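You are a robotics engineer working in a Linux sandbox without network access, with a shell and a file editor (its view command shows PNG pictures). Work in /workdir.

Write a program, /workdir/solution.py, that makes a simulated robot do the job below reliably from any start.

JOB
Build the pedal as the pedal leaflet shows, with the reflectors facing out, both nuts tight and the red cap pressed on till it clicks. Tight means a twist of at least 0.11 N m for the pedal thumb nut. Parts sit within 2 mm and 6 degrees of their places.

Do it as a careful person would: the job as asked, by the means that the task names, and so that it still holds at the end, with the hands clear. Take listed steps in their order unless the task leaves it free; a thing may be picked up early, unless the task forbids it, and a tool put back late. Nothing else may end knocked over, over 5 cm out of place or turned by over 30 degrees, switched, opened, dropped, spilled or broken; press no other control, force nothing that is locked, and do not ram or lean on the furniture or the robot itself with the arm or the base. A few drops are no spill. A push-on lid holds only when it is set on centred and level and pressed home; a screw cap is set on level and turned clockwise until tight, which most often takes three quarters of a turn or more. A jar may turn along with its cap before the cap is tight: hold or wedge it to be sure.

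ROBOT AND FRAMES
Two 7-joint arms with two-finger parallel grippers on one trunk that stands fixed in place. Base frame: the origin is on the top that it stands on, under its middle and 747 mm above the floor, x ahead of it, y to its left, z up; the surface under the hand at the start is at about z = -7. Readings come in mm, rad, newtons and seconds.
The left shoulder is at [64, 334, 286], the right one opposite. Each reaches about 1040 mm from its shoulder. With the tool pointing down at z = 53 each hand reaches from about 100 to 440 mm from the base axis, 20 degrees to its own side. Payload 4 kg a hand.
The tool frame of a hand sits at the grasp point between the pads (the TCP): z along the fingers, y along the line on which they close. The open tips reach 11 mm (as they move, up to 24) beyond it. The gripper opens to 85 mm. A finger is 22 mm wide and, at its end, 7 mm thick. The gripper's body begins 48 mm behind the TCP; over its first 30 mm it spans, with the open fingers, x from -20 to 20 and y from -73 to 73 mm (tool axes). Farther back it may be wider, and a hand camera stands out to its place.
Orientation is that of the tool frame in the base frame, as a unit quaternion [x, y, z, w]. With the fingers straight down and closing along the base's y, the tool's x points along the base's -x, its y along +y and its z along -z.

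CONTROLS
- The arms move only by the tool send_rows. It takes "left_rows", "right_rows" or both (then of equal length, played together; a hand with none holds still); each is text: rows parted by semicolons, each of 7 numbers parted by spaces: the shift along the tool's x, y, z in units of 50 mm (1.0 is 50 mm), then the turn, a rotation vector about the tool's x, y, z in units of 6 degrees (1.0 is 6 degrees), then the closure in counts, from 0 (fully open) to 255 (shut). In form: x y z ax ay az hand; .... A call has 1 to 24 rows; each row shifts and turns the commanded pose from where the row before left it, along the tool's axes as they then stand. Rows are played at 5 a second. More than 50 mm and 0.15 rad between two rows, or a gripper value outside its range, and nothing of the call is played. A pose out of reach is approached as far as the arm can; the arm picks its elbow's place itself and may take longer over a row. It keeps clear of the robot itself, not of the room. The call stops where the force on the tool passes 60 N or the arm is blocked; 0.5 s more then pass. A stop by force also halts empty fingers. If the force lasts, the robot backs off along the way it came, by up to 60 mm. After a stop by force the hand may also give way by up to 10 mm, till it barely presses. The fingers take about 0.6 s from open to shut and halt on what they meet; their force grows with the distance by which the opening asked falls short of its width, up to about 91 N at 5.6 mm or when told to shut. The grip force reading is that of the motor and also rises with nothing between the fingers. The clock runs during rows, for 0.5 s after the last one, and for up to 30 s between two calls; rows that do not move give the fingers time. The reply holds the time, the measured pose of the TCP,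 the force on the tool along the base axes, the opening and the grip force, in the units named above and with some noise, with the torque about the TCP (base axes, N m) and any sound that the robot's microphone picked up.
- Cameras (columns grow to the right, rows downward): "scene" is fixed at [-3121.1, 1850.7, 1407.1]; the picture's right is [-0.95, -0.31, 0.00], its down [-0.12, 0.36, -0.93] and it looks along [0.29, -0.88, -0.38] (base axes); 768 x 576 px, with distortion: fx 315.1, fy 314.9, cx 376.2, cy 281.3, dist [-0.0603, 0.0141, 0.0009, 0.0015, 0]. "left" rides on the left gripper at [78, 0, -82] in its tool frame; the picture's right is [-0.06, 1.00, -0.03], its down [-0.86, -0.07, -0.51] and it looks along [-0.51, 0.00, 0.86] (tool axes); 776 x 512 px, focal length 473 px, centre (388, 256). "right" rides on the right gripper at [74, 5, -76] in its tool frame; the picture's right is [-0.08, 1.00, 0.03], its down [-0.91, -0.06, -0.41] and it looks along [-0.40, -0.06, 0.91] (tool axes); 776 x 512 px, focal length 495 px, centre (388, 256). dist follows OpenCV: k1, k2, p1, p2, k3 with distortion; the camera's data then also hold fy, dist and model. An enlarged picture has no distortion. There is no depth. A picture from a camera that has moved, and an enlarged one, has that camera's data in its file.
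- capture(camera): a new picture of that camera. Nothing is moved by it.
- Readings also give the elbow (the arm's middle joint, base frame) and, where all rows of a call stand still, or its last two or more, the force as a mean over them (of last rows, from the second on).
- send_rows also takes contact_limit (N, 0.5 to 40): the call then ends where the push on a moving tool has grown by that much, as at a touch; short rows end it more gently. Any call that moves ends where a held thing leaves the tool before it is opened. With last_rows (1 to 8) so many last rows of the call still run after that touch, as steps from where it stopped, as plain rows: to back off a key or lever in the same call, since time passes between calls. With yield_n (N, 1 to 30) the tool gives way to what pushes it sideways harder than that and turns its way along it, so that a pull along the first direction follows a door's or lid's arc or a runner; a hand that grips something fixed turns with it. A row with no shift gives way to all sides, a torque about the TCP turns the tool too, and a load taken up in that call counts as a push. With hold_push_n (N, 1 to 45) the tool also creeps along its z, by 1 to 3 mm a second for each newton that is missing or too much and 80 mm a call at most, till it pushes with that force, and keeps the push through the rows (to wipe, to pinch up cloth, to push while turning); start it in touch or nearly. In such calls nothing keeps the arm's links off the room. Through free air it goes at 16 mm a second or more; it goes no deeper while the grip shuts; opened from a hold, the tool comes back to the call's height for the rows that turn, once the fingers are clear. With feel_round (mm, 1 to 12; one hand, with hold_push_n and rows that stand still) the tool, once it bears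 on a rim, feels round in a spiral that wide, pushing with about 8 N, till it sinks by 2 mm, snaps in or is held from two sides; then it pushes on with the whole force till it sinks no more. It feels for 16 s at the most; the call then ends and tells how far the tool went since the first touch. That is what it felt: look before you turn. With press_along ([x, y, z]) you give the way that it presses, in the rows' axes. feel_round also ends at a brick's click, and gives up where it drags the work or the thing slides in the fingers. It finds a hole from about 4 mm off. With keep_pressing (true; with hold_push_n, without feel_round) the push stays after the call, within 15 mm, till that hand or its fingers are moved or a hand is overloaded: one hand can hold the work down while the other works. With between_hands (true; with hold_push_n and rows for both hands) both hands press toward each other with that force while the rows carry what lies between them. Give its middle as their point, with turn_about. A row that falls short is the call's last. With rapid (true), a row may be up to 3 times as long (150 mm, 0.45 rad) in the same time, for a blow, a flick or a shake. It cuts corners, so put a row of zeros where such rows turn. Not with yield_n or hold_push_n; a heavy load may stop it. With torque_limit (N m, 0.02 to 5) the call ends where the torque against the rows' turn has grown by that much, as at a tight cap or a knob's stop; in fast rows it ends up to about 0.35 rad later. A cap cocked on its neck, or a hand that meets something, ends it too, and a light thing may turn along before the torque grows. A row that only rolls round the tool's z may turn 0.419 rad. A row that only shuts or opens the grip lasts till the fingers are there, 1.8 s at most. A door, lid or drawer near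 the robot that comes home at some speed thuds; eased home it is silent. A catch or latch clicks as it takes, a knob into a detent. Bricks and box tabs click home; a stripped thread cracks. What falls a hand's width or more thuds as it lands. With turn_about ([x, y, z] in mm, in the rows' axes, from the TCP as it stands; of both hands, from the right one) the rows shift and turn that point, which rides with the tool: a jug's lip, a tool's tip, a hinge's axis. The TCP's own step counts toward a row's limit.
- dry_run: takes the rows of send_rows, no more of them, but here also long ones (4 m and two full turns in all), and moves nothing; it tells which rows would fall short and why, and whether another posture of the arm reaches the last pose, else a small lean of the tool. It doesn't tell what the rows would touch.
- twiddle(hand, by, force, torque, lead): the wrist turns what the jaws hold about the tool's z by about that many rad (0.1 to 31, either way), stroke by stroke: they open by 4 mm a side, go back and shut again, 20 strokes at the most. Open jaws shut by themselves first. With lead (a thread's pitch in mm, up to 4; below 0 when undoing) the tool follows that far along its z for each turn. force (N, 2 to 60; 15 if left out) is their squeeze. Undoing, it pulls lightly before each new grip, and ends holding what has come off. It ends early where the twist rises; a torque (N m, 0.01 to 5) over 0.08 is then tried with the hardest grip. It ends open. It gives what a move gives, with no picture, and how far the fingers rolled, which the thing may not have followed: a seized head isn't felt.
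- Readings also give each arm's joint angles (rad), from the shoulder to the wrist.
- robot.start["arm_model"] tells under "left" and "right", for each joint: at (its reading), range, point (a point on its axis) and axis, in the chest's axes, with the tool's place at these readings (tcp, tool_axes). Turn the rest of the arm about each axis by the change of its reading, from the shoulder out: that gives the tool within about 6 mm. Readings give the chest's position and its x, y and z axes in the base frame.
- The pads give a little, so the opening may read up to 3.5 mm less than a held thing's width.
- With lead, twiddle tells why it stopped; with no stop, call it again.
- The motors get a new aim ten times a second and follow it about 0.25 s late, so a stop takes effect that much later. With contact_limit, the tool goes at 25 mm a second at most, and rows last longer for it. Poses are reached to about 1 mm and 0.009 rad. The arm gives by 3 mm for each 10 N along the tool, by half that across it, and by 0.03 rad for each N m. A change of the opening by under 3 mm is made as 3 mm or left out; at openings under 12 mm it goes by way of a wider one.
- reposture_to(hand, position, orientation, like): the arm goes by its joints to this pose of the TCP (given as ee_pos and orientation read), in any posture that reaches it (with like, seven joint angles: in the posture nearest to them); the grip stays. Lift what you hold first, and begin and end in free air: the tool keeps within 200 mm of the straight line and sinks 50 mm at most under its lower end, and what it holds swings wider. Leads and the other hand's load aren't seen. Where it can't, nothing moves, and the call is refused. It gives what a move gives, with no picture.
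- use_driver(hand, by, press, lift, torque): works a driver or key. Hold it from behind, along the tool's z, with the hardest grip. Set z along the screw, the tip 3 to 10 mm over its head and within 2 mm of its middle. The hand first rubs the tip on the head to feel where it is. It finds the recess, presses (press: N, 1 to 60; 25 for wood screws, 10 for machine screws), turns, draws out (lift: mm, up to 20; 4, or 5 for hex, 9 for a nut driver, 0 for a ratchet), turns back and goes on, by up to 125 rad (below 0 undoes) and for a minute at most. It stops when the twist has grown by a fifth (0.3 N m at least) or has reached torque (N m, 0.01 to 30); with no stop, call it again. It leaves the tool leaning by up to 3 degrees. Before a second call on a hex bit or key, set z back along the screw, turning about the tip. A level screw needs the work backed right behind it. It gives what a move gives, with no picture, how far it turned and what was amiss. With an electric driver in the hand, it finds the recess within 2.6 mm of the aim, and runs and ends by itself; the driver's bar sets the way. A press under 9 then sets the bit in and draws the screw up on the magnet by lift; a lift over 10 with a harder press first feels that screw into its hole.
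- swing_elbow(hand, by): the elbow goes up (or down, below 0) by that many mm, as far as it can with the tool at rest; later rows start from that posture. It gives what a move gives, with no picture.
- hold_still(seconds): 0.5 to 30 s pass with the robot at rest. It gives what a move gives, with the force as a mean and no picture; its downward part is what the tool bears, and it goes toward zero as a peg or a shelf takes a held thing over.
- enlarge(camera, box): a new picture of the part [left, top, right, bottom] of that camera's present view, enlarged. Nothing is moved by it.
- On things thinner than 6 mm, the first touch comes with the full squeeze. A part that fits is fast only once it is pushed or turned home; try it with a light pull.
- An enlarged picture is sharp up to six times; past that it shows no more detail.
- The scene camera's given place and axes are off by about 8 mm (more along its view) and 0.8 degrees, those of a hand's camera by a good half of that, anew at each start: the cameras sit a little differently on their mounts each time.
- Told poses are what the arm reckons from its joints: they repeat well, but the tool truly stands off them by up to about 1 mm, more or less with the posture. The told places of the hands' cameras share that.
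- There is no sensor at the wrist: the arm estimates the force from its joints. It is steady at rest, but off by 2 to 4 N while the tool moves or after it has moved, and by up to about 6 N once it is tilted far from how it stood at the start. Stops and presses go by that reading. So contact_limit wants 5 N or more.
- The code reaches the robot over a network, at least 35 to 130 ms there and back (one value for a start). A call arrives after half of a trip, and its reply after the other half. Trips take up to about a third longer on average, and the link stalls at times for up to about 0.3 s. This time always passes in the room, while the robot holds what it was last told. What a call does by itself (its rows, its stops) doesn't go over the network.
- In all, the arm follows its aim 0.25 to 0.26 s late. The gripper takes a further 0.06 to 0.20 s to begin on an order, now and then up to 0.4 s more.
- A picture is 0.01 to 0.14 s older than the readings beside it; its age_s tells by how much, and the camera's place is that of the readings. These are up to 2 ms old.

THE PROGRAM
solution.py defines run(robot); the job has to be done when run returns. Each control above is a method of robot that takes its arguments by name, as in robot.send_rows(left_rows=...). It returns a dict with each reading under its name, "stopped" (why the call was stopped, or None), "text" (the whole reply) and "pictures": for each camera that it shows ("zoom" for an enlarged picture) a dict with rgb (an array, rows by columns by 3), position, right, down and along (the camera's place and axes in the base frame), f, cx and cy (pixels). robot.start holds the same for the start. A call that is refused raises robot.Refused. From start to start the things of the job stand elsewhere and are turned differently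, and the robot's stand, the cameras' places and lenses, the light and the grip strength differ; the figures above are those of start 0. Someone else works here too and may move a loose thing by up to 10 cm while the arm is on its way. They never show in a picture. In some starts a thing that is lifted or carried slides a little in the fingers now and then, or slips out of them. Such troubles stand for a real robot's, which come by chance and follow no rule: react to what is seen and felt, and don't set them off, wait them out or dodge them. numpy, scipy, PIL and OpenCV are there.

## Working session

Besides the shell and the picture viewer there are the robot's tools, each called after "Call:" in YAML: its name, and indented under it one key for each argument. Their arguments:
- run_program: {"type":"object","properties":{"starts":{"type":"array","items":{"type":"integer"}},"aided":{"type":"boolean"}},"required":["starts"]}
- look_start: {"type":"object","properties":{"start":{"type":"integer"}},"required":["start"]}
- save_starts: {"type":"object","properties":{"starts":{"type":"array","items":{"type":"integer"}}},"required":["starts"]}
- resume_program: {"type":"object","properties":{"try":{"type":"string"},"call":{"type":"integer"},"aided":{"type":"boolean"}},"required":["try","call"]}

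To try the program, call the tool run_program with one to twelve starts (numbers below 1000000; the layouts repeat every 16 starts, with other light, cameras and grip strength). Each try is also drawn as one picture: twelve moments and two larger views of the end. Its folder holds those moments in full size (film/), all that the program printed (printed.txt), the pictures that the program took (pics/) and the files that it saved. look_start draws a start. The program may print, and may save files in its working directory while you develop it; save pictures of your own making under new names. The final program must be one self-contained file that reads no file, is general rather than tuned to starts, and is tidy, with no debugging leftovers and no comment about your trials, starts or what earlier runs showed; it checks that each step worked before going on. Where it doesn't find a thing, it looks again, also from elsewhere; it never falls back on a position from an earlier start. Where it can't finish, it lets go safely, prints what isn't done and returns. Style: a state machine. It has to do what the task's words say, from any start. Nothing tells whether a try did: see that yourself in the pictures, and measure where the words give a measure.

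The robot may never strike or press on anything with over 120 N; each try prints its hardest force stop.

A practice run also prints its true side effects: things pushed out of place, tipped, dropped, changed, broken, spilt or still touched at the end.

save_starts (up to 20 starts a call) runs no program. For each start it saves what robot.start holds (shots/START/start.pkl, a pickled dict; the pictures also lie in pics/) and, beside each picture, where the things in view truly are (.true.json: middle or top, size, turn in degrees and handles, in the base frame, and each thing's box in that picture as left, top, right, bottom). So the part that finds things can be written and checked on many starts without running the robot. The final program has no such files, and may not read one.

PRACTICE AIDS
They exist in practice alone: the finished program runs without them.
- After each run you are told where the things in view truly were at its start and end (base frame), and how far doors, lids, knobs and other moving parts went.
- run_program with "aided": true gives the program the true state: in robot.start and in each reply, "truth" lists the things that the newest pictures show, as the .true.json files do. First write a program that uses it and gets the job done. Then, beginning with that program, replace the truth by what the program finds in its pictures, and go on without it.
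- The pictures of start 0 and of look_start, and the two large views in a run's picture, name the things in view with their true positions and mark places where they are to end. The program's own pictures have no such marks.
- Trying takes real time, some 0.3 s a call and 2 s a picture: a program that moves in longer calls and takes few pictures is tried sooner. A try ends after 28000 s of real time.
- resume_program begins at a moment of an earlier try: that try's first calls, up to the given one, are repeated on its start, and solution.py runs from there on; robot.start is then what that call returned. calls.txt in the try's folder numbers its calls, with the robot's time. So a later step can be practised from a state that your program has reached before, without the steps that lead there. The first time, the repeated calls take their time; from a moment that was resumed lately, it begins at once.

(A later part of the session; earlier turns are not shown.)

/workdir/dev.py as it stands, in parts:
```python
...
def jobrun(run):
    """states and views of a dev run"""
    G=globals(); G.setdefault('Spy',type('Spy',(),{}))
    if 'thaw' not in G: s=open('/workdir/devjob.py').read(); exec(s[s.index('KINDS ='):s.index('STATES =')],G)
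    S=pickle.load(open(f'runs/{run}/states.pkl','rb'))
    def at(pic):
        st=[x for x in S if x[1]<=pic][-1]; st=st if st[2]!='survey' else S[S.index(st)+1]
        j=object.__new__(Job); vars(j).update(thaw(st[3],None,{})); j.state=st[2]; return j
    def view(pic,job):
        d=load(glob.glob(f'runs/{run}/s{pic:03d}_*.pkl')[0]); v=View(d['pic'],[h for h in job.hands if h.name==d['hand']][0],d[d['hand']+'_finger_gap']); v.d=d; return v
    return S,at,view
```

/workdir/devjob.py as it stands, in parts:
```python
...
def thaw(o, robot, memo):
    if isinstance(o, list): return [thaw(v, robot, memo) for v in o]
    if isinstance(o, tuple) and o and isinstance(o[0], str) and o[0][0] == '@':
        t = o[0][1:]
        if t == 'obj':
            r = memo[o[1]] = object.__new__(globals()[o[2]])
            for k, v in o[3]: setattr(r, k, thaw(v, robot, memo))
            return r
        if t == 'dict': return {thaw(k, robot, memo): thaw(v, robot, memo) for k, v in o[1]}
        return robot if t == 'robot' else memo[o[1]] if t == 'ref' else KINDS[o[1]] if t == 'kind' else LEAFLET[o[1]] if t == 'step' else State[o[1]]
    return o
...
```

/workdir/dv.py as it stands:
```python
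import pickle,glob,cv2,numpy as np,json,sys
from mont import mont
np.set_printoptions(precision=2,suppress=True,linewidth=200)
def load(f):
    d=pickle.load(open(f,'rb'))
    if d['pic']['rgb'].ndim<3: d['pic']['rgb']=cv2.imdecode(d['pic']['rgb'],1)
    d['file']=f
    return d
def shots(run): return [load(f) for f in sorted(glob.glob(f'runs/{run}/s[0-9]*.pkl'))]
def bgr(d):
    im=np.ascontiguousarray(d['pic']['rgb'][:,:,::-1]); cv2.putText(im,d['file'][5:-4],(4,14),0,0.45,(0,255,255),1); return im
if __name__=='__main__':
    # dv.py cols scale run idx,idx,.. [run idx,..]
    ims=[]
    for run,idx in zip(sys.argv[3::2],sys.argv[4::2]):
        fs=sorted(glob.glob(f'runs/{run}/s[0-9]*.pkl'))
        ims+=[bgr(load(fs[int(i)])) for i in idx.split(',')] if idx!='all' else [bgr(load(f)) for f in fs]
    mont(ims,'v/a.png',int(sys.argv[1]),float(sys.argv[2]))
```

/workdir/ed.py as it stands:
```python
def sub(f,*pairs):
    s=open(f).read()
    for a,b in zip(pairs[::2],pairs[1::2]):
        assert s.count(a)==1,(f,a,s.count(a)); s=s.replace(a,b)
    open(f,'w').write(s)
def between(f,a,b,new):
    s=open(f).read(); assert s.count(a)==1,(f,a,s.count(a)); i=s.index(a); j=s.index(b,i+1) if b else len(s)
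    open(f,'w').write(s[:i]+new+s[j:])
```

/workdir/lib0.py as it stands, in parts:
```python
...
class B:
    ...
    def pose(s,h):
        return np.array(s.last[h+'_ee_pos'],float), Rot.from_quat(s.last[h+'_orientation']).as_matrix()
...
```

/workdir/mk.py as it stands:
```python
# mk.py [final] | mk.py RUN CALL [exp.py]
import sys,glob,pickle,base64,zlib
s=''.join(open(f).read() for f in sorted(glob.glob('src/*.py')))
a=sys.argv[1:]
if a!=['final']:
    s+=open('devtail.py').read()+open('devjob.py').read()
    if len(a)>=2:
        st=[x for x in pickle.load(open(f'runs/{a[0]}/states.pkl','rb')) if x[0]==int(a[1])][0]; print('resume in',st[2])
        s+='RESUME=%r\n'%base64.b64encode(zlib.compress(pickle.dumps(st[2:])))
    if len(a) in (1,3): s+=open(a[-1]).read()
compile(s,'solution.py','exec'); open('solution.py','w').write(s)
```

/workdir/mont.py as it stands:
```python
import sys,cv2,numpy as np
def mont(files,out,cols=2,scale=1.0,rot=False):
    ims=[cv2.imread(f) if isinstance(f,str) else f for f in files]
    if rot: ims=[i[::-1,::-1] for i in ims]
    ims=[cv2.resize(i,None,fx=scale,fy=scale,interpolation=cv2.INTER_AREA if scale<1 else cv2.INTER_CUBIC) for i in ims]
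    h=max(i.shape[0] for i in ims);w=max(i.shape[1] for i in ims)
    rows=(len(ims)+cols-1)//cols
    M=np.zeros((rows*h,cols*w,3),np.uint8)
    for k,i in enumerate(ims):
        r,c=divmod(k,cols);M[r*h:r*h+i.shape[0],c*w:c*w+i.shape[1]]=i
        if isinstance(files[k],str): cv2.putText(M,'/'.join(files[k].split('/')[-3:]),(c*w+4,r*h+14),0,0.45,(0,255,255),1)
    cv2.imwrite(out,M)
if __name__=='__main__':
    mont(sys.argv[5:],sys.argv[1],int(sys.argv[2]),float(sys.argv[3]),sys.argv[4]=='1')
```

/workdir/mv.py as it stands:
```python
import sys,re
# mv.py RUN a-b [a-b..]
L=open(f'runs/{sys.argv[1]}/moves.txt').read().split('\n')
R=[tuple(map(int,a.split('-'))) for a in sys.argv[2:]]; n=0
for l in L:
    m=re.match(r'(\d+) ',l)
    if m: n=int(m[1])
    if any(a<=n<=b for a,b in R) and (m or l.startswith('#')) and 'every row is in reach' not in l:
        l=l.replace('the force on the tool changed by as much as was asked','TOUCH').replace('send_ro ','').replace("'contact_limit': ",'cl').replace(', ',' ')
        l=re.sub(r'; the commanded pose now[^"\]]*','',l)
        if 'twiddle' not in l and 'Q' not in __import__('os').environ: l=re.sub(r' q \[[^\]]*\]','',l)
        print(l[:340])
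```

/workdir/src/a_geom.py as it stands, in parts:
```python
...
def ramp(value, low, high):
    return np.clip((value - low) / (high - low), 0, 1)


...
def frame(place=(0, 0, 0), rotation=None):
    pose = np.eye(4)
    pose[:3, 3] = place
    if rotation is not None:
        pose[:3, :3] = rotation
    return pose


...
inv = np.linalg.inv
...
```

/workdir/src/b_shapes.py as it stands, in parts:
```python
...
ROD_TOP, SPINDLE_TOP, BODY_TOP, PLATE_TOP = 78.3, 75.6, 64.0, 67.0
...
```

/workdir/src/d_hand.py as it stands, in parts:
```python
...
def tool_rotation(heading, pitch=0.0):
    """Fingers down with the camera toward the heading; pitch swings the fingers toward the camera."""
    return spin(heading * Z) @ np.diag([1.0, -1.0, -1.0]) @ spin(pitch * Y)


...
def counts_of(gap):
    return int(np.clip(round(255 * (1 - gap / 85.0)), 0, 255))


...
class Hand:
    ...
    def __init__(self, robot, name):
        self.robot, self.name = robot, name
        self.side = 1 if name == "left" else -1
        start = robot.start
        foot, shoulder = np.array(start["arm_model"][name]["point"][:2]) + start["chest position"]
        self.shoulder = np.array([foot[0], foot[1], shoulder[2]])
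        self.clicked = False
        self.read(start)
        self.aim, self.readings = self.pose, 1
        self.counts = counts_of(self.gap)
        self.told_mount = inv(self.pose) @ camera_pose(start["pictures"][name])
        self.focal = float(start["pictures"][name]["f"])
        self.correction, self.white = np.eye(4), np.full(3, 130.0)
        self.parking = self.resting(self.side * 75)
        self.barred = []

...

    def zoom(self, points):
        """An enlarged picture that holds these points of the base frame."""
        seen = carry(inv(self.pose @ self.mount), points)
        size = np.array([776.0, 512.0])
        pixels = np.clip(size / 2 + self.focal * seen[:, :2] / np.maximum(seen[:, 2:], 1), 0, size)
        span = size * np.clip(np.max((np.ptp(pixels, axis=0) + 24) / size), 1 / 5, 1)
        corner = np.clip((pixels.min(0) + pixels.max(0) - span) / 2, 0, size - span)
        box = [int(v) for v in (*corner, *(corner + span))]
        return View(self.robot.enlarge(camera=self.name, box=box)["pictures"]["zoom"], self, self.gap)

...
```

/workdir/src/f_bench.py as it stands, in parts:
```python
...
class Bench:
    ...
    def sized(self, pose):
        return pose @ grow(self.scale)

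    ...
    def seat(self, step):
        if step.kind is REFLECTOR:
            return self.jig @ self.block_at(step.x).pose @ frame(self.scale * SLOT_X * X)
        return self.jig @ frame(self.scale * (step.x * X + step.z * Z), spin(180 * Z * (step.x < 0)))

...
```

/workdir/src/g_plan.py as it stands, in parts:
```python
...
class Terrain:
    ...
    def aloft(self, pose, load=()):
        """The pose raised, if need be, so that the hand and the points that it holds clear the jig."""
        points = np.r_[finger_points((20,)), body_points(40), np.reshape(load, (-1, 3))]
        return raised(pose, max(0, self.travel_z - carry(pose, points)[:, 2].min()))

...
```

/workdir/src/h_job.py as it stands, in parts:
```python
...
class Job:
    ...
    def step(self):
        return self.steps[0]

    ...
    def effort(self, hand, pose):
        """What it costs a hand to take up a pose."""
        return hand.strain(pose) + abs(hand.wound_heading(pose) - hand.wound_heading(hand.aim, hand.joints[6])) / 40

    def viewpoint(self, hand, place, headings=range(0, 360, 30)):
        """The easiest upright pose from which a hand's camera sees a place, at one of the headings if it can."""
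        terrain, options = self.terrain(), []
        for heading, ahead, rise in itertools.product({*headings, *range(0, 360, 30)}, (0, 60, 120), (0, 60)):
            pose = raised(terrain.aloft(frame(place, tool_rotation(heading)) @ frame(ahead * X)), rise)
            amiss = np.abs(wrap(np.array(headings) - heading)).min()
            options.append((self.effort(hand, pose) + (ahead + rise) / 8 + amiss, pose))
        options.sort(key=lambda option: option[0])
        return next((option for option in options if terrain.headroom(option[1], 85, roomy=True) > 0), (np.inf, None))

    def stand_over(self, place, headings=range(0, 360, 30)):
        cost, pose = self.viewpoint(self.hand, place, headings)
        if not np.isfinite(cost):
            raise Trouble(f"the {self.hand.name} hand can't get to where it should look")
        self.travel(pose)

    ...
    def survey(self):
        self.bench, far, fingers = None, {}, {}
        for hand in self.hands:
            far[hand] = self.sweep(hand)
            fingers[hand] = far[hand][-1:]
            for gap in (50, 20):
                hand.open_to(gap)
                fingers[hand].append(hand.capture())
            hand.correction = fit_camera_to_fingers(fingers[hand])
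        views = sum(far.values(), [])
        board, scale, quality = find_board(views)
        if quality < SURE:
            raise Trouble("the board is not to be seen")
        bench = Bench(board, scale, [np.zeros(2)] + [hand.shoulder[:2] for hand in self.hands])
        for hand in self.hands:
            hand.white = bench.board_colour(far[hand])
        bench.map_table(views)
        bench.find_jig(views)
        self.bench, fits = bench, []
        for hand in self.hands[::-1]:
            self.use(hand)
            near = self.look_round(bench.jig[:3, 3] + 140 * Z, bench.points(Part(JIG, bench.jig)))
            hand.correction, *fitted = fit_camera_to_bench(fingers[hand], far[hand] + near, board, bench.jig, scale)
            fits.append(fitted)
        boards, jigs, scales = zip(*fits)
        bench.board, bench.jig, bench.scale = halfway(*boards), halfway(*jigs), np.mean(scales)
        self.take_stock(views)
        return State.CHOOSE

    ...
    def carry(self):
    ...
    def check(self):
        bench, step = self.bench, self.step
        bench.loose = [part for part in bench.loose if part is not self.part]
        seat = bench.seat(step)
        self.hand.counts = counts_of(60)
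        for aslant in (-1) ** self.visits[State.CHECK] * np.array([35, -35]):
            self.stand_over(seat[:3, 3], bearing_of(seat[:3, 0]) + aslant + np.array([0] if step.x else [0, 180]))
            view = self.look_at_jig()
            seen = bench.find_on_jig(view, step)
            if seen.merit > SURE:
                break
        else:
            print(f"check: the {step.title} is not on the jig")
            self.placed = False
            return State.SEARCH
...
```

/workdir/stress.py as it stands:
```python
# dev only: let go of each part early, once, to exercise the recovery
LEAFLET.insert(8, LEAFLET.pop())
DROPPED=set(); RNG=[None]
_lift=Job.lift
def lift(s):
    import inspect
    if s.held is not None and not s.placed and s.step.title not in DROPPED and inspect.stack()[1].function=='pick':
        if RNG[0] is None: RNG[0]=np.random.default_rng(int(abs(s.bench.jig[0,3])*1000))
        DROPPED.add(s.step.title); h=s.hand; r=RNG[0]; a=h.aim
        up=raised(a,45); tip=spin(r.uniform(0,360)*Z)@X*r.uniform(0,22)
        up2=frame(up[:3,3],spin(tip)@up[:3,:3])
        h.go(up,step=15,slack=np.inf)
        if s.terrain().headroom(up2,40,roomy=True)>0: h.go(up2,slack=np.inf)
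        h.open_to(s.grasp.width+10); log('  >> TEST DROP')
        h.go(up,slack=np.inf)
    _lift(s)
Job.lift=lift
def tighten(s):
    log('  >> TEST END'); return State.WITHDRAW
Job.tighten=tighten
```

Call:
run_program:
  starts: [19,43,45,46,31,34,41]
  aided: true

```text
start 19: the program ran to its end; ended at 921 s after 366 calls; force stops 0; side effects: none; picture: runs/031_start19/film.png
truly, at the start (base frame, mm): pedal reflector middle [253.0, 282.0, 40.0], turned 86.0 degrees; rubber tread block middle [292.0, -152.0, 41.0], turned -177.0 degrees; pedal reflector middle [253.0, 174.0, 40.0], turned 97.0 degrees; pedal end plate middle [352.0, -229.0, 23.0], turned 112.0 degrees; pedal thumb nut middle [308.0, -234.0, 16.0], turned 97.0 degrees; pedal leaflet middle [546.0, -244.0, 123.0], turned -77.0 degrees; pedal board middle [268.0, -12.0, 11.0], turned -84.0 degrees; pedal spindle in its jig middle [213.0, -18.0, 69.0], turned -84.0 degrees; cassette leaflet middle [556.0, 249.0, 123.0], turned -84.0 degrees
truly, at the end (base frame, mm): pedal bearing middle [213.0, -19.0, 110.0], turned 33.0 degrees; pedal bearing middle [213.0, -19.0, 53.0], turned -87.0 degrees; pedal barrel middle [213.0, -19.0, 82.0], turned -12.0 degrees; rubber tread block middle [210.0, 12.0, 82.0], turned 96.0 degrees; pedal reflector middle [209.0, 20.0, 81.0], turned 96.0 degrees; rubber tread block middle [216.0, -49.0, 82.0], turned -86.0 degrees; pedal reflector middle [216.0, -57.0, 81.0], turned 93.0 degrees; pedal end plate middle [213.0, -19.0, 115.0], turned 96.0 degrees; pedal thumb nut middle [211.0, 9.0, 124.0], turned -160.0 degrees; pedal thumb nut middle [216.0, -46.0, 124.0], turned 43.0 degrees; dust cap middle [213.0, -18.0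, 124.0], turned -99.0 degrees
The lower bearing is home.
The barrel is home.
The upper bearing is home.
The first tread block is home.
The second tread block is home.
The first reflector is home.
The second reflector is home.
The end plate is home.
The first thumb nut is home.
The second thumb nut is home.
pick: the red cap is no longer under the fingers
The red cap is home.
The pedal is built.

start 43: the program ran to its end; ended at 1065 s after 395 calls; force stops 0; side effects: none; picture: runs/031_start43/film.png
truly, at the start (base frame, mm): pedal reflector middle [303.0, 343.0, 31.0], turned 80.0 degrees; pedal reflector middle [297.0, 222.0, 31.0], turned 103.0 degrees; pedal leaflet middle [531.0, -237.0, 119.0], turned -96.0 degrees; cassette leaflet middle [588.0, 284.0, 119.0], turned -92.0 degrees; pedal board middle [268.0, 63.0, 4.0], turned -92.0 degrees; pedal spindle in its jig middle [216.0, 64.0, 58.0], turned -92.0 degrees
truly, at the end (base frame, mm): pedal bearing middle [217.0, 63.0, 98.0], turned -117.0 degrees; pedal bearing middle [216.0, 63.0, 44.0], turned -117.0 degrees; pedal barrel middle [216.0, 63.0, 71.0], turned 0.0 degrees; rubber tread block middle [218.0, 92.0, 71.0], turned 88.0 degrees; pedal reflector middle [215.0, 26.0, 70.0], turned 86.0 degrees; rubber tread block middle [215.0, 35.0, 71.0], turned -94.0 degrees; pedal reflector middle [218.0, 101.0, 70.0], turned 88.0 degrees; pedal end plate middle [216.0, 64.0, 103.0], turned 88.0 degrees; pedal thumb nut middle [215.0, 37.0, 111.0], turned 39.0 degrees; pedal thumb nut middle [218.0, 90.0, 111.0], turned -121.0 degrees; dust cap middle [217.0, 64.0, 111.0], turned -62.0 degrees
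The lower bearing is home.
The barrel is home.
The upper bearing is home.
The first tread block is home.
pick: the right arm can't follow the planned way
The second tread block is home.
The first reflector is home.
The second reflector is home.
The end plate is home.
The first thumb nut is home.
The second thumb nut is home.
The red cap is home.
The pedal is built.

start 45: the program ran to its end; ended at 933 s after 381 calls; force stops 0; side effects: none; picture: runs/031_start45/film.png
truly, at the start (base frame, mm): rubber tread block middle [294.0, 211.0, 36.0], turned -178.0 degrees; rubber tread block middle [140.0, -81.0, 25.0], turned 114.0 degrees; pedal end plate middle [339.0, -249.0, 18.0], turned -103.0 degrees; pedal thumb nut middle [377.0, -236.0, 12.0], turned 122.0 degrees; dust cap middle [331.0, -388.0, 1.0], turned 174.0 degrees; pedal leaflet middle [583.0, -236.0, 119.0], turned -92.0 degrees; cassette leaflet middle [569.0, 214.0, 119.0], turned -87.0 degrees; pedal board middle [266.0, -29.0, 7.0], turned -87.0 degrees; bicycle bell middle [758.0, -18.0, 41.0], turned -41.0 degrees; bicycle bell middle [758.0, 62.0, 41.0], turned -58.0 degrees
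truly, at the end (base frame, mm): pedal bearing middle [212.0, -32.0, 48.0], turned 74.0 degrees; pedal bearing middle [212.0, -32.0, 104.0], turned -107.0 degrees; pedal barrel middle [212.0, -31.0, 76.0], turned -23.0 degrees; rubber tread block middle [214.0, -60.0, 76.0], turned -88.0 degrees; pedal reflector middle [212.0, 6.0, 75.0], turned 92.0 degrees; rubber tread block middle [212.0, -3.0, 76.0], turned 92.0 degrees; pedal reflector middle [215.0, -69.0, 75.0], turned 92.0 degrees; pedal end plate middle [213.0, -31.0, 108.0], turned -87.0 degrees; pedal thumb nut middle [212.0, -5.0, 117.0], turned -168.0 degrees; pedal thumb nut middle [214.0, -59.0, 117.0], turned -138.0 degrees; dust cap middle [213.0, -32.0, 117.0], turned -6.0 degrees
The lower bearing is home.
The barrel is home.
The upper bearing is home.
The first tread block is home.
The second tread block is home.
The first reflector is home.
The second reflector is home.
The end plate is home.
pick: the thumb nut slipped out as it was lifted
The first thumb nut is home.
The second thumb nut is home.
The red cap is home.
The pedal is built.

start 46: the program ran to its end; ended at 956 s after 341 calls; force stops 0; side effects: none; picture: runs/031_start46/film.png
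truly, at the start (base frame, mm): rubber tread block middle [396.0, 271.0, 34.0], turned -92.0 degrees; rubber tread block middle [351.0, 273.0, 34.0], turned 97.0 degrees; dust cap middle [412.0, -171.0, 0.0], turned -61.0 degrees; cassette leaflet middle [619.0, 270.0, 125.0], turned -95.0 degrees; pedal leaflet middle [565.0, -219.0, 125.0], turned -101.0 degrees; pedal board middle [288.0, 65.0, 6.0], turned -95.0 degrees; pedal spindle in its jig middle [237.0, 69.0, 60.0], turned -95.0 degrees
truly, at the end (base frame, mm): pedal bearing middle [236.0, 70.0, 46.0], turned -130.0 degrees; pedal bearing middle [237.0, 70.0, 99.0], turned -118.0 degrees; pedal barrel middle [237.0, 69.0, 73.0], turned 31.0 degrees; rubber tread block middle [239.0, 98.0, 73.0], turned 85.0 degrees; pedal reflector middle [234.0, 34.0, 72.0], turned -94.0 degrees; rubber tread block middle [235.0, 42.0, 73.0], turned -95.0 degrees; pedal reflector middle [240.0, 107.0, 72.0], turned -94.0 degrees; pedal end plate middle [237.0, 70.0, 104.0], turned -96.0 degrees; pedal thumb nut middle [239.0, 96.0, 112.0], turned -161.0 degrees; pedal thumb nut middle [234.0, 44.0, 112.0], turned -163.0 degrees; dust cap middle [237.0, 70.0, 112.0], turned -97.0 degrees
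The lower bearing is home.
The barrel is home.
The upper bearing is home.
The first tread block is home.
The second tread block is home.
The first reflector is home.
The second reflector is home.
The end plate is home.
The first thumb nut is home.
The second thumb nut is home.
The red cap is home.
The pedal is built.

start 31: the program ran to its end; ended at 932 s after 375 calls; force stops 0; side effects: none; picture: runs/031_start31/film.png
truly, at the start (base frame, mm): pedal bearing middle [190.0, -371.0, 21.0], turned -79.0 degrees; pedal barrel middle [259.0, -444.0, 41.0], turned -91.0 degrees; rubber tread block middle [362.0, -40.0, 41.0], turned 91.0 degrees; pedal reflector middle [304.0, 30.0, 40.0], turned 96.0 degrees; rubber tread block middle [265.0, -349.0, 41.0], turned 66.0 degrees; pedal reflector middle [280.0, -25.0, 40.0], turned 106.0 degrees; pedal end plate middle [317.0, -437.0, 23.0], turned -65.0 degrees; pedal thumb nut middle [143.0, -131.0, 6.0], turned 63.0 degrees; pedal thumb nut middle [377.0, -426.0, 6.0], turned 156.0 degrees; dust cap middle [295.0, -507.0, 17.0], turned 2.0 degrees; pedal leaflet middle [532.0, -517.0, 136.0], turned -94.0 degrees; cassette leaflet middle [581.0, 4.0, 136.0], turned -91.0 degrees; pedal board middle [264.0, -220.0, 12.0], turned -91.0 degrees; pedal spindle in its jig middle [211.0, -220.0, 67.0], turned -91.0 degrees; bicycle bell middle [761.0, -260.0, 49.0], turned -11.0 degrees
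truly, at the end (base frame, mm): pedal barrel middle [211.0, -220.0, 80.0], turned 27.0 degrees; rubber tread block middle [211.0, -249.0, 80.0], turned -90.0 degrees; pedal reflector middle [212.0, -183.0, 79.0], turned 90.0 degrees; rubber tread block middle [212.0, -192.0, 80.0], turned 90.0 degrees; pedal reflector middle [211.0, -257.0, 79.0], turned 90.0 degrees; pedal end plate middle [212.0, -221.0, 112.0], turned 89.0 degrees; pedal thumb nut middle [212.0, -194.0, 120.0], turned 95.0 degrees; pedal thumb nut middle [211.0, -247.0, 120.0], turned -178.0 degrees; dust cap middle [212.0, -220.0, 120.0], turned 121.0 degrees
pick: the left arm fell short of its aim
The lower bearing is home.
The barrel is home.
The upper bearing is home.
The first tread block is home.
The second tread block is home.
The first reflector is home.
The second reflector is home.
The end plate is home.
The first thumb nut is home.
The second thumb nut is home.
The red cap is home.
The pedal is built.

start 34: the program ran to its end; ended at 921 s after 349 calls; force stops 0; side effects: none; picture: runs/031_start34/film.png
truly, at the start (base frame, mm): pedal reflector middle [317.0, 360.0, 32.0], turned 85.0 degrees; pedal end plate middle [345.0, -131.0, 15.0], turned -95.0 degrees; pedal leaflet middle [615.0, -170.0, 123.0], turned -90.0 degrees; cassette leaflet middle [609.0, 312.0, 123.0], turned -90.0 degrees; pedal board middle [294.0, 84.0, 5.0], turned -90.0 degrees; pedal spindle in its jig middle [243.0, 84.0, 58.0], turned -90.0 degrees
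truly, at the end (base frame, mm): pedal bearing middle [243.0, 84.0, 44.0], turned -113.0 degrees; pedal bearing middle [244.0, 83.0, 97.0], turned 84.0 degrees; pedal barrel middle [244.0, 84.0, 70.0], turned 18.0 degrees; rubber tread block middle [243.0, 111.0, 70.0], turned 89.0 degrees; pedal reflector middle [244.0, 47.0, 70.0], turned -92.0 degrees; rubber tread block middle [244.0, 55.0, 70.0], turned -90.0 degrees; pedal reflector middle [243.0, 120.0, 70.0], turned 88.0 degrees; pedal end plate middle [243.0, 84.0, 101.0], turned -90.0 degrees; pedal thumb nut middle [244.0, 109.0, 109.0], turned -81.0 degrees; pedal thumb nut middle [243.0, 57.0, 109.0], turned 19.0 degrees; dust cap middle [243.0, 83.0, 110.0], turned 44.0 degrees
The lower bearing is home.
The barrel is home.
The upper bearing is home.
The first tread block is home.
The second tread block is home.
The first reflector is home.
The second reflector is home.
The end plate is home.
The first thumb nut is home.
The second thumb nut is home.
The red cap is home.
The pedal is built.

start 41: the program ran to its end; ended at 1035 s after 341 calls; force stops 0; side effects: none; picture: runs/031_start41/film.png
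truly, at the start (base frame, mm): pedal barrel middle [224.0, -300.0, 36.0], turned 41.0 degrees; rubber tread block middle [113.0, 93.0, 25.0], turned -111.0 degrees; rubber tread block middle [379.0, -175.0, 25.0], turned 152.0 degrees; pedal end plate middle [290.0, -287.0, 18.0], turned -87.0 degrees; pedal thumb nut middle [248.0, -222.0, 12.0], turned 113.0 degrees; dust cap middle [362.0, -305.0, 1.0], turned 135.0 degrees; pedal leaflet middle [515.0, -321.0, 130.0], turned -97.0 degrees; cassette leaflet middle [586.0, 136.0, 130.0], turned -95.0 degrees; pedal board middle [253.0, -66.0, 7.0], turned -95.0 degrees; pedal spindle in its jig middle [201.0, -61.0, 62.0], turned -95.0 degrees
truly, at the end (base frame, mm): pedal bearing middle [201.0, -62.0, 48.0], turned -107.0 degrees; pedal bearing middle [201.0, -62.0, 103.0], turned -27.0 degrees; pedal barrel middle [201.0, -62.0, 75.0], turned 20.0 degrees; rubber tread block middle [198.0, -90.0, 75.0], turned -95.0 degrees; pedal reflector middle [204.0, -24.0, 74.0], turned 86.0 degrees; rubber tread block middle [204.0, -32.0, 75.0], turned 85.0 degrees; pedal reflector middle [198.0, -98.0, 74.0], turned 85.0 degrees; pedal end plate middle [201.0, -61.0, 107.0], turned -95.0 degrees; pedal thumb nut middle [203.0, -35.0, 115.0], turned -104.0 degrees; pedal thumb nut middle [199.0, -88.0, 115.0], turned -84.0 degrees; dust cap middle [201.0, -61.0, 116.0], turned -141.0 degrees
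The lower bearing is home.
The barrel is home.
The upper bearing is home.
The first tread block is home.
The second tread block is home.
The first reflector is home.
The second reflector is home.
The end plate is home.
The first thumb nut is home.
The second thumb nut is home.
The red cap is home.
The pedal is built.
```

```bash
cd /workdir; python3 lg.py 031_start19 031_start43 031_start45 031_start31 031_start46 031_start34 031_start41 | grep -v "^[a-z ]* t[0-9]*: PICK@[0-9]* CARRY@[0-9]* INSER@[0-9]* \(PRESS@[0-9]* \|TIGHT@[0-9]* \)\?CHECK@[0-9]*$" | cut -c1-200 | head -120
```

```text
== 031_start19
lower bearing t0: SURVE@0 PICK@59 CARRY@70 INSER@73 CHECK@78
red cap t826: PICK@311
       >> pick: the red cap is no longer under the fingers
   RECOV@320 INSPE@322
       study #63 0.3s red cap m0.79 [ 314.26 -290.77 9.3 ] yaw0.0 tilt[-0. 0.] | err[ 0.3 0.2 -0.2] yaw-45 tilt0
   PICK@333 CARRY@344 INSER@347 PRESS@351 CHECK@358
 t908: WITHD@361 PARK@361
       >> The pedal is built.
  
== 031_start43
lower bearing t0: SURVE@0 PICK@56 CARRY@68 INSER@71 CHECK@76
second tread block t286: PICK@164
       >> pick: the right arm can't follow the planned way
   RECOV@169 INSPE@170
       study #37 1.5s tread block m0.81 [151.83 317.56 -9.13] yaw-171.9 tilt[-0. -0.] | err[-0.1 0.3 0.1] yaw-172 tilt0
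   PICK@177
       plan left [160.41 318.77 52.99] head8 pitch-38 w18.9 open31 cost18 STAGE
   SET_D@190 INSPE@199
       study #42 1.2s tread block m0.81 [335.57 7.42 2.11] yaw59.7 tilt[ 0. -0.] | err[-0.4 0.1 0.4] yaw60 tilt0
   PICK@206 CARRY@216 INSER@219 CHECK@224
       find_on_jig #50 0.2s first reflector m0.29 [-0.59 -0.48 9.29] yaw0.9 tilt[0.8 0.6] | err[-0.4 2. 9.6] yaw86 tilt0
  
       find_on_jig #63 0.1s first thumb nut m0.00 [ 0. -0. 0.] yaw-0.0 tilt[-0. 0.] | err[-0.2 0.2 -0. ] yaw38 tilt0
  
 t1052: WITHD@391 PARK@391
       >> The pedal is built.
  
== 031_start45
lower bearing t0: SURVE@0 PICK@57 CARRY@70 INSER@73 CHECK@78
second tread block t271: PICK@162
       plan left [139.91 -80.94 58.95] head-155 pitch0 w25.4 open37 cost6 STAGE
   SET_D@175 PICK@183 CARRY@191 INSER@194 CHECK@199
first thumb nut t466: PICK@265
       >> pick: the thumb nut slipped out as it was lifted
   RECOV@274 INSPE@275
       study #58 0.7s thumb nut m0.77 [ 376.5 -236.63 5.22] yaw-0.0 tilt[0. 0.] | err[-0.5 -0.6 0. ] yaw102 tilt0
   PICK@282 CARRY@291 INSER@294 TIGHT@299 CHECK@312
 t927: WITHD@375 PARK@375
       >> The pedal is built.
  
== 031_start31
lower bearing t0: SURVE@0
       barrel m0.20 [ 259.48 -444.42 10.17] yaw-0.0 tilt[-0. -0.]
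   PICK@58
       >> pick: the left arm fell short of its aim
   RECOV@66 INSPE@67
       study #21 0.5s bearing m0.71 [ 189.15 -371.33 18.25] yaw0.0 tilt[ 0. -0.] | err[-0.8 -0.3 0.3] yaw-79 tilt0
   PICK@77 CARRY@91 INSER@94 CHECK@99
barrel t184: INSPE@102
       study #27 1.3s barrel m0.57 [ 259.26 -443.55 10.67] yaw-0.0 tilt[-0. -0.] | err[0.3 0.5 0.1] yaw-91 tilt0
   PICK@111 CARRY@119 INSER@122 PRESS@132 CHECK@143
upper bearing t267: PICK@146
       plan right [ 191.85 -442.99 41.39] head-45 pitch-20 w18.1 open30 cost5 seat
   CARRY@158 INSER@161 PRESS@166 CHECK@178
red cap t877: PICK@343 CARRY@355
       find_in_hand #66 0.0s red cap m0.64 d[ 0.01 -0.07 0.07] r[-0.05 -0.49 0. ] | err[-0.2 -1.7 -1.4] yaw121 tilt0 sz-0.005
   INSER@358 PRESS@362 CHECK@370
 t927: WITHD@373 PARK@373
       >> The pedal is built.
  
== 031_start46
lower bearing t0: SURVE@0 PICK@56 CARRY@69 INSER@72 CHECK@77
barrel t138: PICK@80
       plan left [ 137.74 -277.15 56.05] head30 pitch-20 w23.2 open35 cost8 seat
   CARRY@90 INSER@93 PRESS@106 CHECK@113
 t943: WITHD@337 PARK@337
       >> The pedal is built.
  
== 031_start34
lower bearing t0: SURVE@0 PICK@56 CARRY@68 INSER@71 CHECK@76
first tread block t211: PICK@135
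       plan right [142.51 236.83 55.04] head-9 pitch0 w24.2 open36 cost10 STAGE
   SET_D@147 PICK@155 CARRY@163 INSER@166 CHECK@171
second tread block t290: PICK@174
       plan right [158.43 291.83 54.7 ] head-10 pitch-20 w18.5 open30 cost6 seat
   CARRY@184 INSER@187 CHECK@192
 t908: WITHD@345 PARK@345
       >> The pedal is built.
  
== 031_start41
lower bearing t0: SURVE@0 PICK@56 CARRY@69 INSER@72 CHECK@77
       find_on_jig #47 0.4s second reflector m0.71 [ 0.92 -0. 1.28] yaw0.0 tilt[ 0.1 -0. ] | err[1.1 0.8 1.8] yaw86 tilt0
  
 t1030: WITHD@339 PARK@339
       >> The pedal is built.
  
```

```bash
cd /workdir && Q=1 python3 mv.py 031_start43 164-170 | cut -c1-330; Q=1 python3 mv.py 031_start31 58-78 | cut -c1-330; python3 mv.py 031_start19 311-322 | cut -c1-200; python3 dv.py 3 0.5 031_start43 50,51,63,64 031_start19 60,61
```

```text
164 enlarge pic 35
# CHOOSE
# PICK
165 dry_run right hand would fall short: row 23 24 (row 23: the arm would meet the other arm; short by 12.0 mm and 0.017 rad; no clear posture reaches the last pose from here; it does with the tool turned by [0.262 0.035 -0.052] rad about the base axes)
166 t293 r 24 162  [240.5 -69.6 307.9] F [-0.9 0.3 1.1] g 31.2 0.1 q [ 0.89  0.04 -0.07  1.82 -0.    1.28  0.41] 
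167 t294 r 5 162  [240.7 -71.6 330.4] F [-0.3 1.1 -0.1] g 31.2 0.1 q [ 0.89  0.02 -0.07  1.76  0.01  1.36 -0.  ] 
168 t295 repostu r 1   [240.7 -71.6 330.3] F [-0.4 1.1 0.1] g 31.2 0.0 q [ 0.89  0.02 -0.07  1.76  0.01  1.36  0.  ] 
169 dry_run right hand would fall short: row 9 10 (row 9: the arm would meet the other arm; short by 25.0 mm and 0.052 rad; no clear posture reaches the last pose from here; it does with the tool turned by [0.262 0.035 -0.052] rad about the base axes)
# RECOVER
170 t296 r 1 131  [240.7 -71.6 330.4] F [-0.4 1.3 -0.1] g 41.2 0.1 q [ 0.89  0.02 -0.07  1.76  0.01  1.36  0.  ] 
# CHOOSE
# INSPECT
58 enlarge pic 19
# CHOOSE
# PICK
60 t113 r 19 0  [140.2 -634.9 329.5] F [-0.5 0.8 0.2] g 84.8 0.0 q [-0.87  0.01  0.46  1.78 -0.01  1.36  0.02] ['head pan tilt: [-0.433 1.087]']
61 dry_run left hand would fall short: row 22 (row 22: joint 4 at its end (1 is at the shoulder); short by 11.0 mm and 0.035 rad; another posture of the arm reaches the last pose)
62 t116 l 5 165  [240.0 588.7 330.0] F [-0.1 -0.8 0.1] g 30.4 0.0 q [-1.24  0.03 -0.29  1.76  0.01  1.36 -0.01] ['head pan tilt: [-0.433 1.087]']
63 t117 repostu l 1   [239.1 589.0 329.9] F [0.1 -1.2 0.2] g 30.4 0.0 q [-1.25  0.03 -0.29  1.76  0.01  1.36 -0.01] ['head pan tilt: [-0.433 1.087]']
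65 t123 l 24 165  [239.8 -253.6 187.0] F [-0.7 -0.6 0.5] g 30.4 0.0 q [-1.58 -0.92 -2.32  0.99 -0.63  1.45  1.06] ['head pan tilt: [-0.433 1.087]']
66 t126 l 6 165  [240.2 -358.2 168.8] F [-0.2 -0.3 0.3] g 30.4 0.1 q [-1.85 -1.28 -2.44  0.03 -0.69  1.83  1.05] ['left hand out of reach approached as far as the arm can: row 3 (row 3: joint 4 at its end (1 is at the shoulder); short by 11.0 mm and 0.035 rad)' 'head pan tilt: [-0.433 1.087]']
# RECOVER
67 t127 l 1 134  [239.9 -358.1 168.9] F [0.0 -0.6 0.5] g 40.4 0.0 q [-1.85 -1.29 -2.44  0.02 -0.69  1.83  1.04] ['head pan tilt: [-0.433 1.087]']
# CHOOSE
# INSPECT
69 t133 l 24 134  [242.4 481.8 307.1] F [0.3 -1.7 -0.6] g 40.4 0.1 q [-1.09 -0.16 -0.32  1.99 -0.05  1.3   0.04] ['head pan tilt: [-0.433 1.087]']
70 t135 l 8 134  [144.0 633.5 332.6] F [0.6 -1.4 -0.1] g 40.4 0.1 q [-1.33  0.02 -0.03  1.76  0.    1.36 -0.01] ['head pan tilt: [-0.433 1.087]']
71 t136 l 2 134  [142.3 635.0 328.9] F [0.2 -1.0 -0.2] g 40.4 0.0 q [-1.34  0.02 -0.03  1.77  0.    1.35  0.  ] ['head pan tilt: [-0.433 1.087]']
73 t139 r 10 0  [187.4 -371.5 226.1] F [-1.6 0.4 2.2] g 84.8 0.0 q [-0.58 -0.35 -0.16  2.4  -0.06  1.1  -0.6 ] ['head pan tilt: [-0.433 1.087]']
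74 enlarge pic 20
76 t144 r 18 0  [218.0 -319.3 226.0] F [-1.7 1.3 -0.4] g 84.8 0.0 q [ 0.05 -0.28 -0.01  2.36 -0.    1.05  0.99] ['head pan tilt: [-0.433 1.087]']
77 enlarge pic 21
# PICK
311 enlarge pic 59
# CHOOSE
# PICK
313 t831 r 19 75  [142.0 -634.2 330.4] F [-0.6 -2.4 -0.8] g 60.9 0.1 
314 t837 repostu r 1   [141.4 -634.1 330.4] F [1.2 -0.8 -0.3] g 60.9 0.0 
316 t843 l 24 166  [249.7 -231.2 182.2] F [-0.2 -2.0 -1.4] g 29.6 0.1 
317 t844 l 3 166  [259.8 -306.0 170.9] F [1.4 0.0 -1.3] g 29.6 0.1 
318 enlarge pic 60
319 t846 l 7 166  [259.5 -307.1 58.9] F [0.5 -1.0 0.6] g 29.6 0.2 
320 enlarge pic 61
# RECOVER
321 t847 l 1 136  [259.4 -307.1 59.0] F [0.5 -1.0 0.5] g 39.6 0.1 
322 t849 l 9 136  [259.1 -307.0 170.0] F [-1.2 1.2 -1.6] g 39.6 0.0 
# CHOOSE
# INSPECT
```

View /workdir/v/a.png

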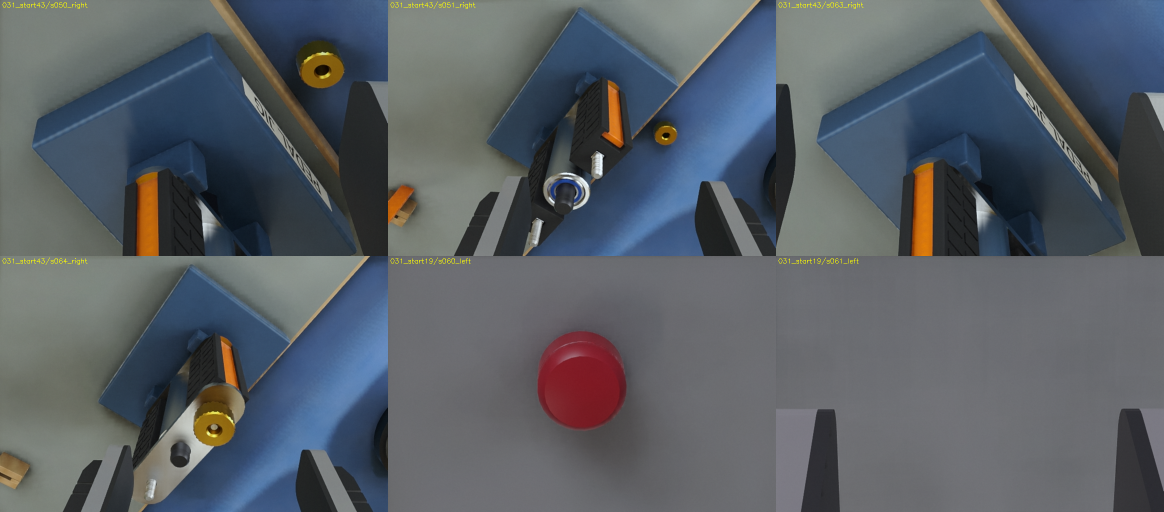

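```bash
cd /workdir && python3 - <<'E'
from ed import *
sub('src/d_hand.py','''    def zoom(self, points):
        """An enlarged picture that holds these points of the base frame."""
        seen = carry(inv(self.pose @ self.mount), points)
        size = np.array([776.0, 512.0])
        pixels = np.clip(size / 2 + self.focal * seen[:, :2] / np.maximum(seen[:, 2:], 1), 0, size)
''','''    def pixels(self, pose, points):
        """Where points of the base frame would lie in the picture from a tool pose."""
        seen = carry(inv(pose @ self.mount), points)
        return self.picture_size / 2 + self.focal * seen[..., :2] / np.maximum(seen[..., 2:], 1)

    def zoom(self, points):
        """An enlarged picture that holds these points of the base frame."""
        size = self.picture_size
        pixels = np.clip(self.pixels(self.pose, points), 0, size)
''','''        self.focal = float(start["pictures"][name]["f"])
''','''        self.focal = float(start["pictures"][name]["f"])
        self.picture_size = np.array(np.shape(start["pictures"][name]["rgb"])[1::-1], float)
''')
sub('src/h_job.py','''            options.append((self.effort(hand, pose) + (ahead + rise) / 8 + amiss, pose))
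''','''            cut_off = ramp(hand.pixels(pose, place)[1] / hand.picture_size[1], 0.9, 1.0)
            options.append((self.effort(hand, pose) + (ahead + rise) / 8 + amiss + 60 * cut_off, pose))
''','''            self.stand_over(seat[:3, 3], bearing_of''','''            self.stand_over(top, bearing_of''','''        seat = bench.seat(step)
        self.hand.counts = counts_of(60)
''','''        seat = bench.seat(step)
        top = carry(bench.sized(seat), step.kind.size * Z)
        self.hand.counts = counts_of(60)
''')
sub('devjob.py','''            for k, v in o[3]: setattr(r, k, thaw(v, robot, memo))
''','''            for k, v in o[3]: setattr(r, k, thaw(v, robot, memo))
            if o[2] == 'Hand': r.picture_size = np.array([776., 512.])
''')
E
python3 - <<'E'
from dev import *
S,at,view=jobrun('031_start43')
j=at(63)
for h in j.hands:
  for ahead in (0,60,120):
    print(h.name,ahead,[ (dz,h.pixels(frame([200,0,dz],tool_rotation(0))@frame(ahead*X),np.array([200,0,0.]))[1].round()) for dz in (0,35,60,95,150)])
E
```

```text
right 0 [(0, np.float64(476.0)), (35, np.float64(365.0)), (60, np.float64(314.0)), (95, np.float64(263.0)), (150, np.float64(210.0))]
right 60 [(0, np.float64(653.0)), (35, np.float64(525.0)), (60, np.float64(461.0)), (95, np.float64(394.0)), (150, np.float64(321.0))]
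right 120 [(0, np.float64(770.0)), (35, np.float64(639.0)), (60, np.float64(571.0)), (95, np.float64(497.0)), (150, np.float64(413.0))]
left 0 [(0, np.float64(413.0)), (35, np.float64(326.0)), (60, np.float64(286.0)), (95, np.float64(245.0)), (150, np.float64(203.0))]
left 60 [(0, np.float64(575.0)), (35, np.float64(470.0)), (60, np.float64(418.0)), (95, np.float64(362.0)), (150, np.float64(302.0))]
left 120 [(0, np.float64(684.0)), (35, np.float64(575.0)), (60, np.float64(518.0)), (95, np.float64(455.0)), (150, np.float64(384.0))]
```

```bash
cd /workdir && python3 - <<'E'
from ed import *
sub('src/h_job.py','''terrain.aloft(frame(place, tool_rotation(heading))''','''terrain.aloft(frame(place + 60 * Z, tool_rotation(heading))''','''bench.jig[:3, 3] + 140 * Z''','''bench.jig[:3, 3] + ROD_TOP * Z''')
E
python3 mk.py stress.py
```

```text
(no output)
```

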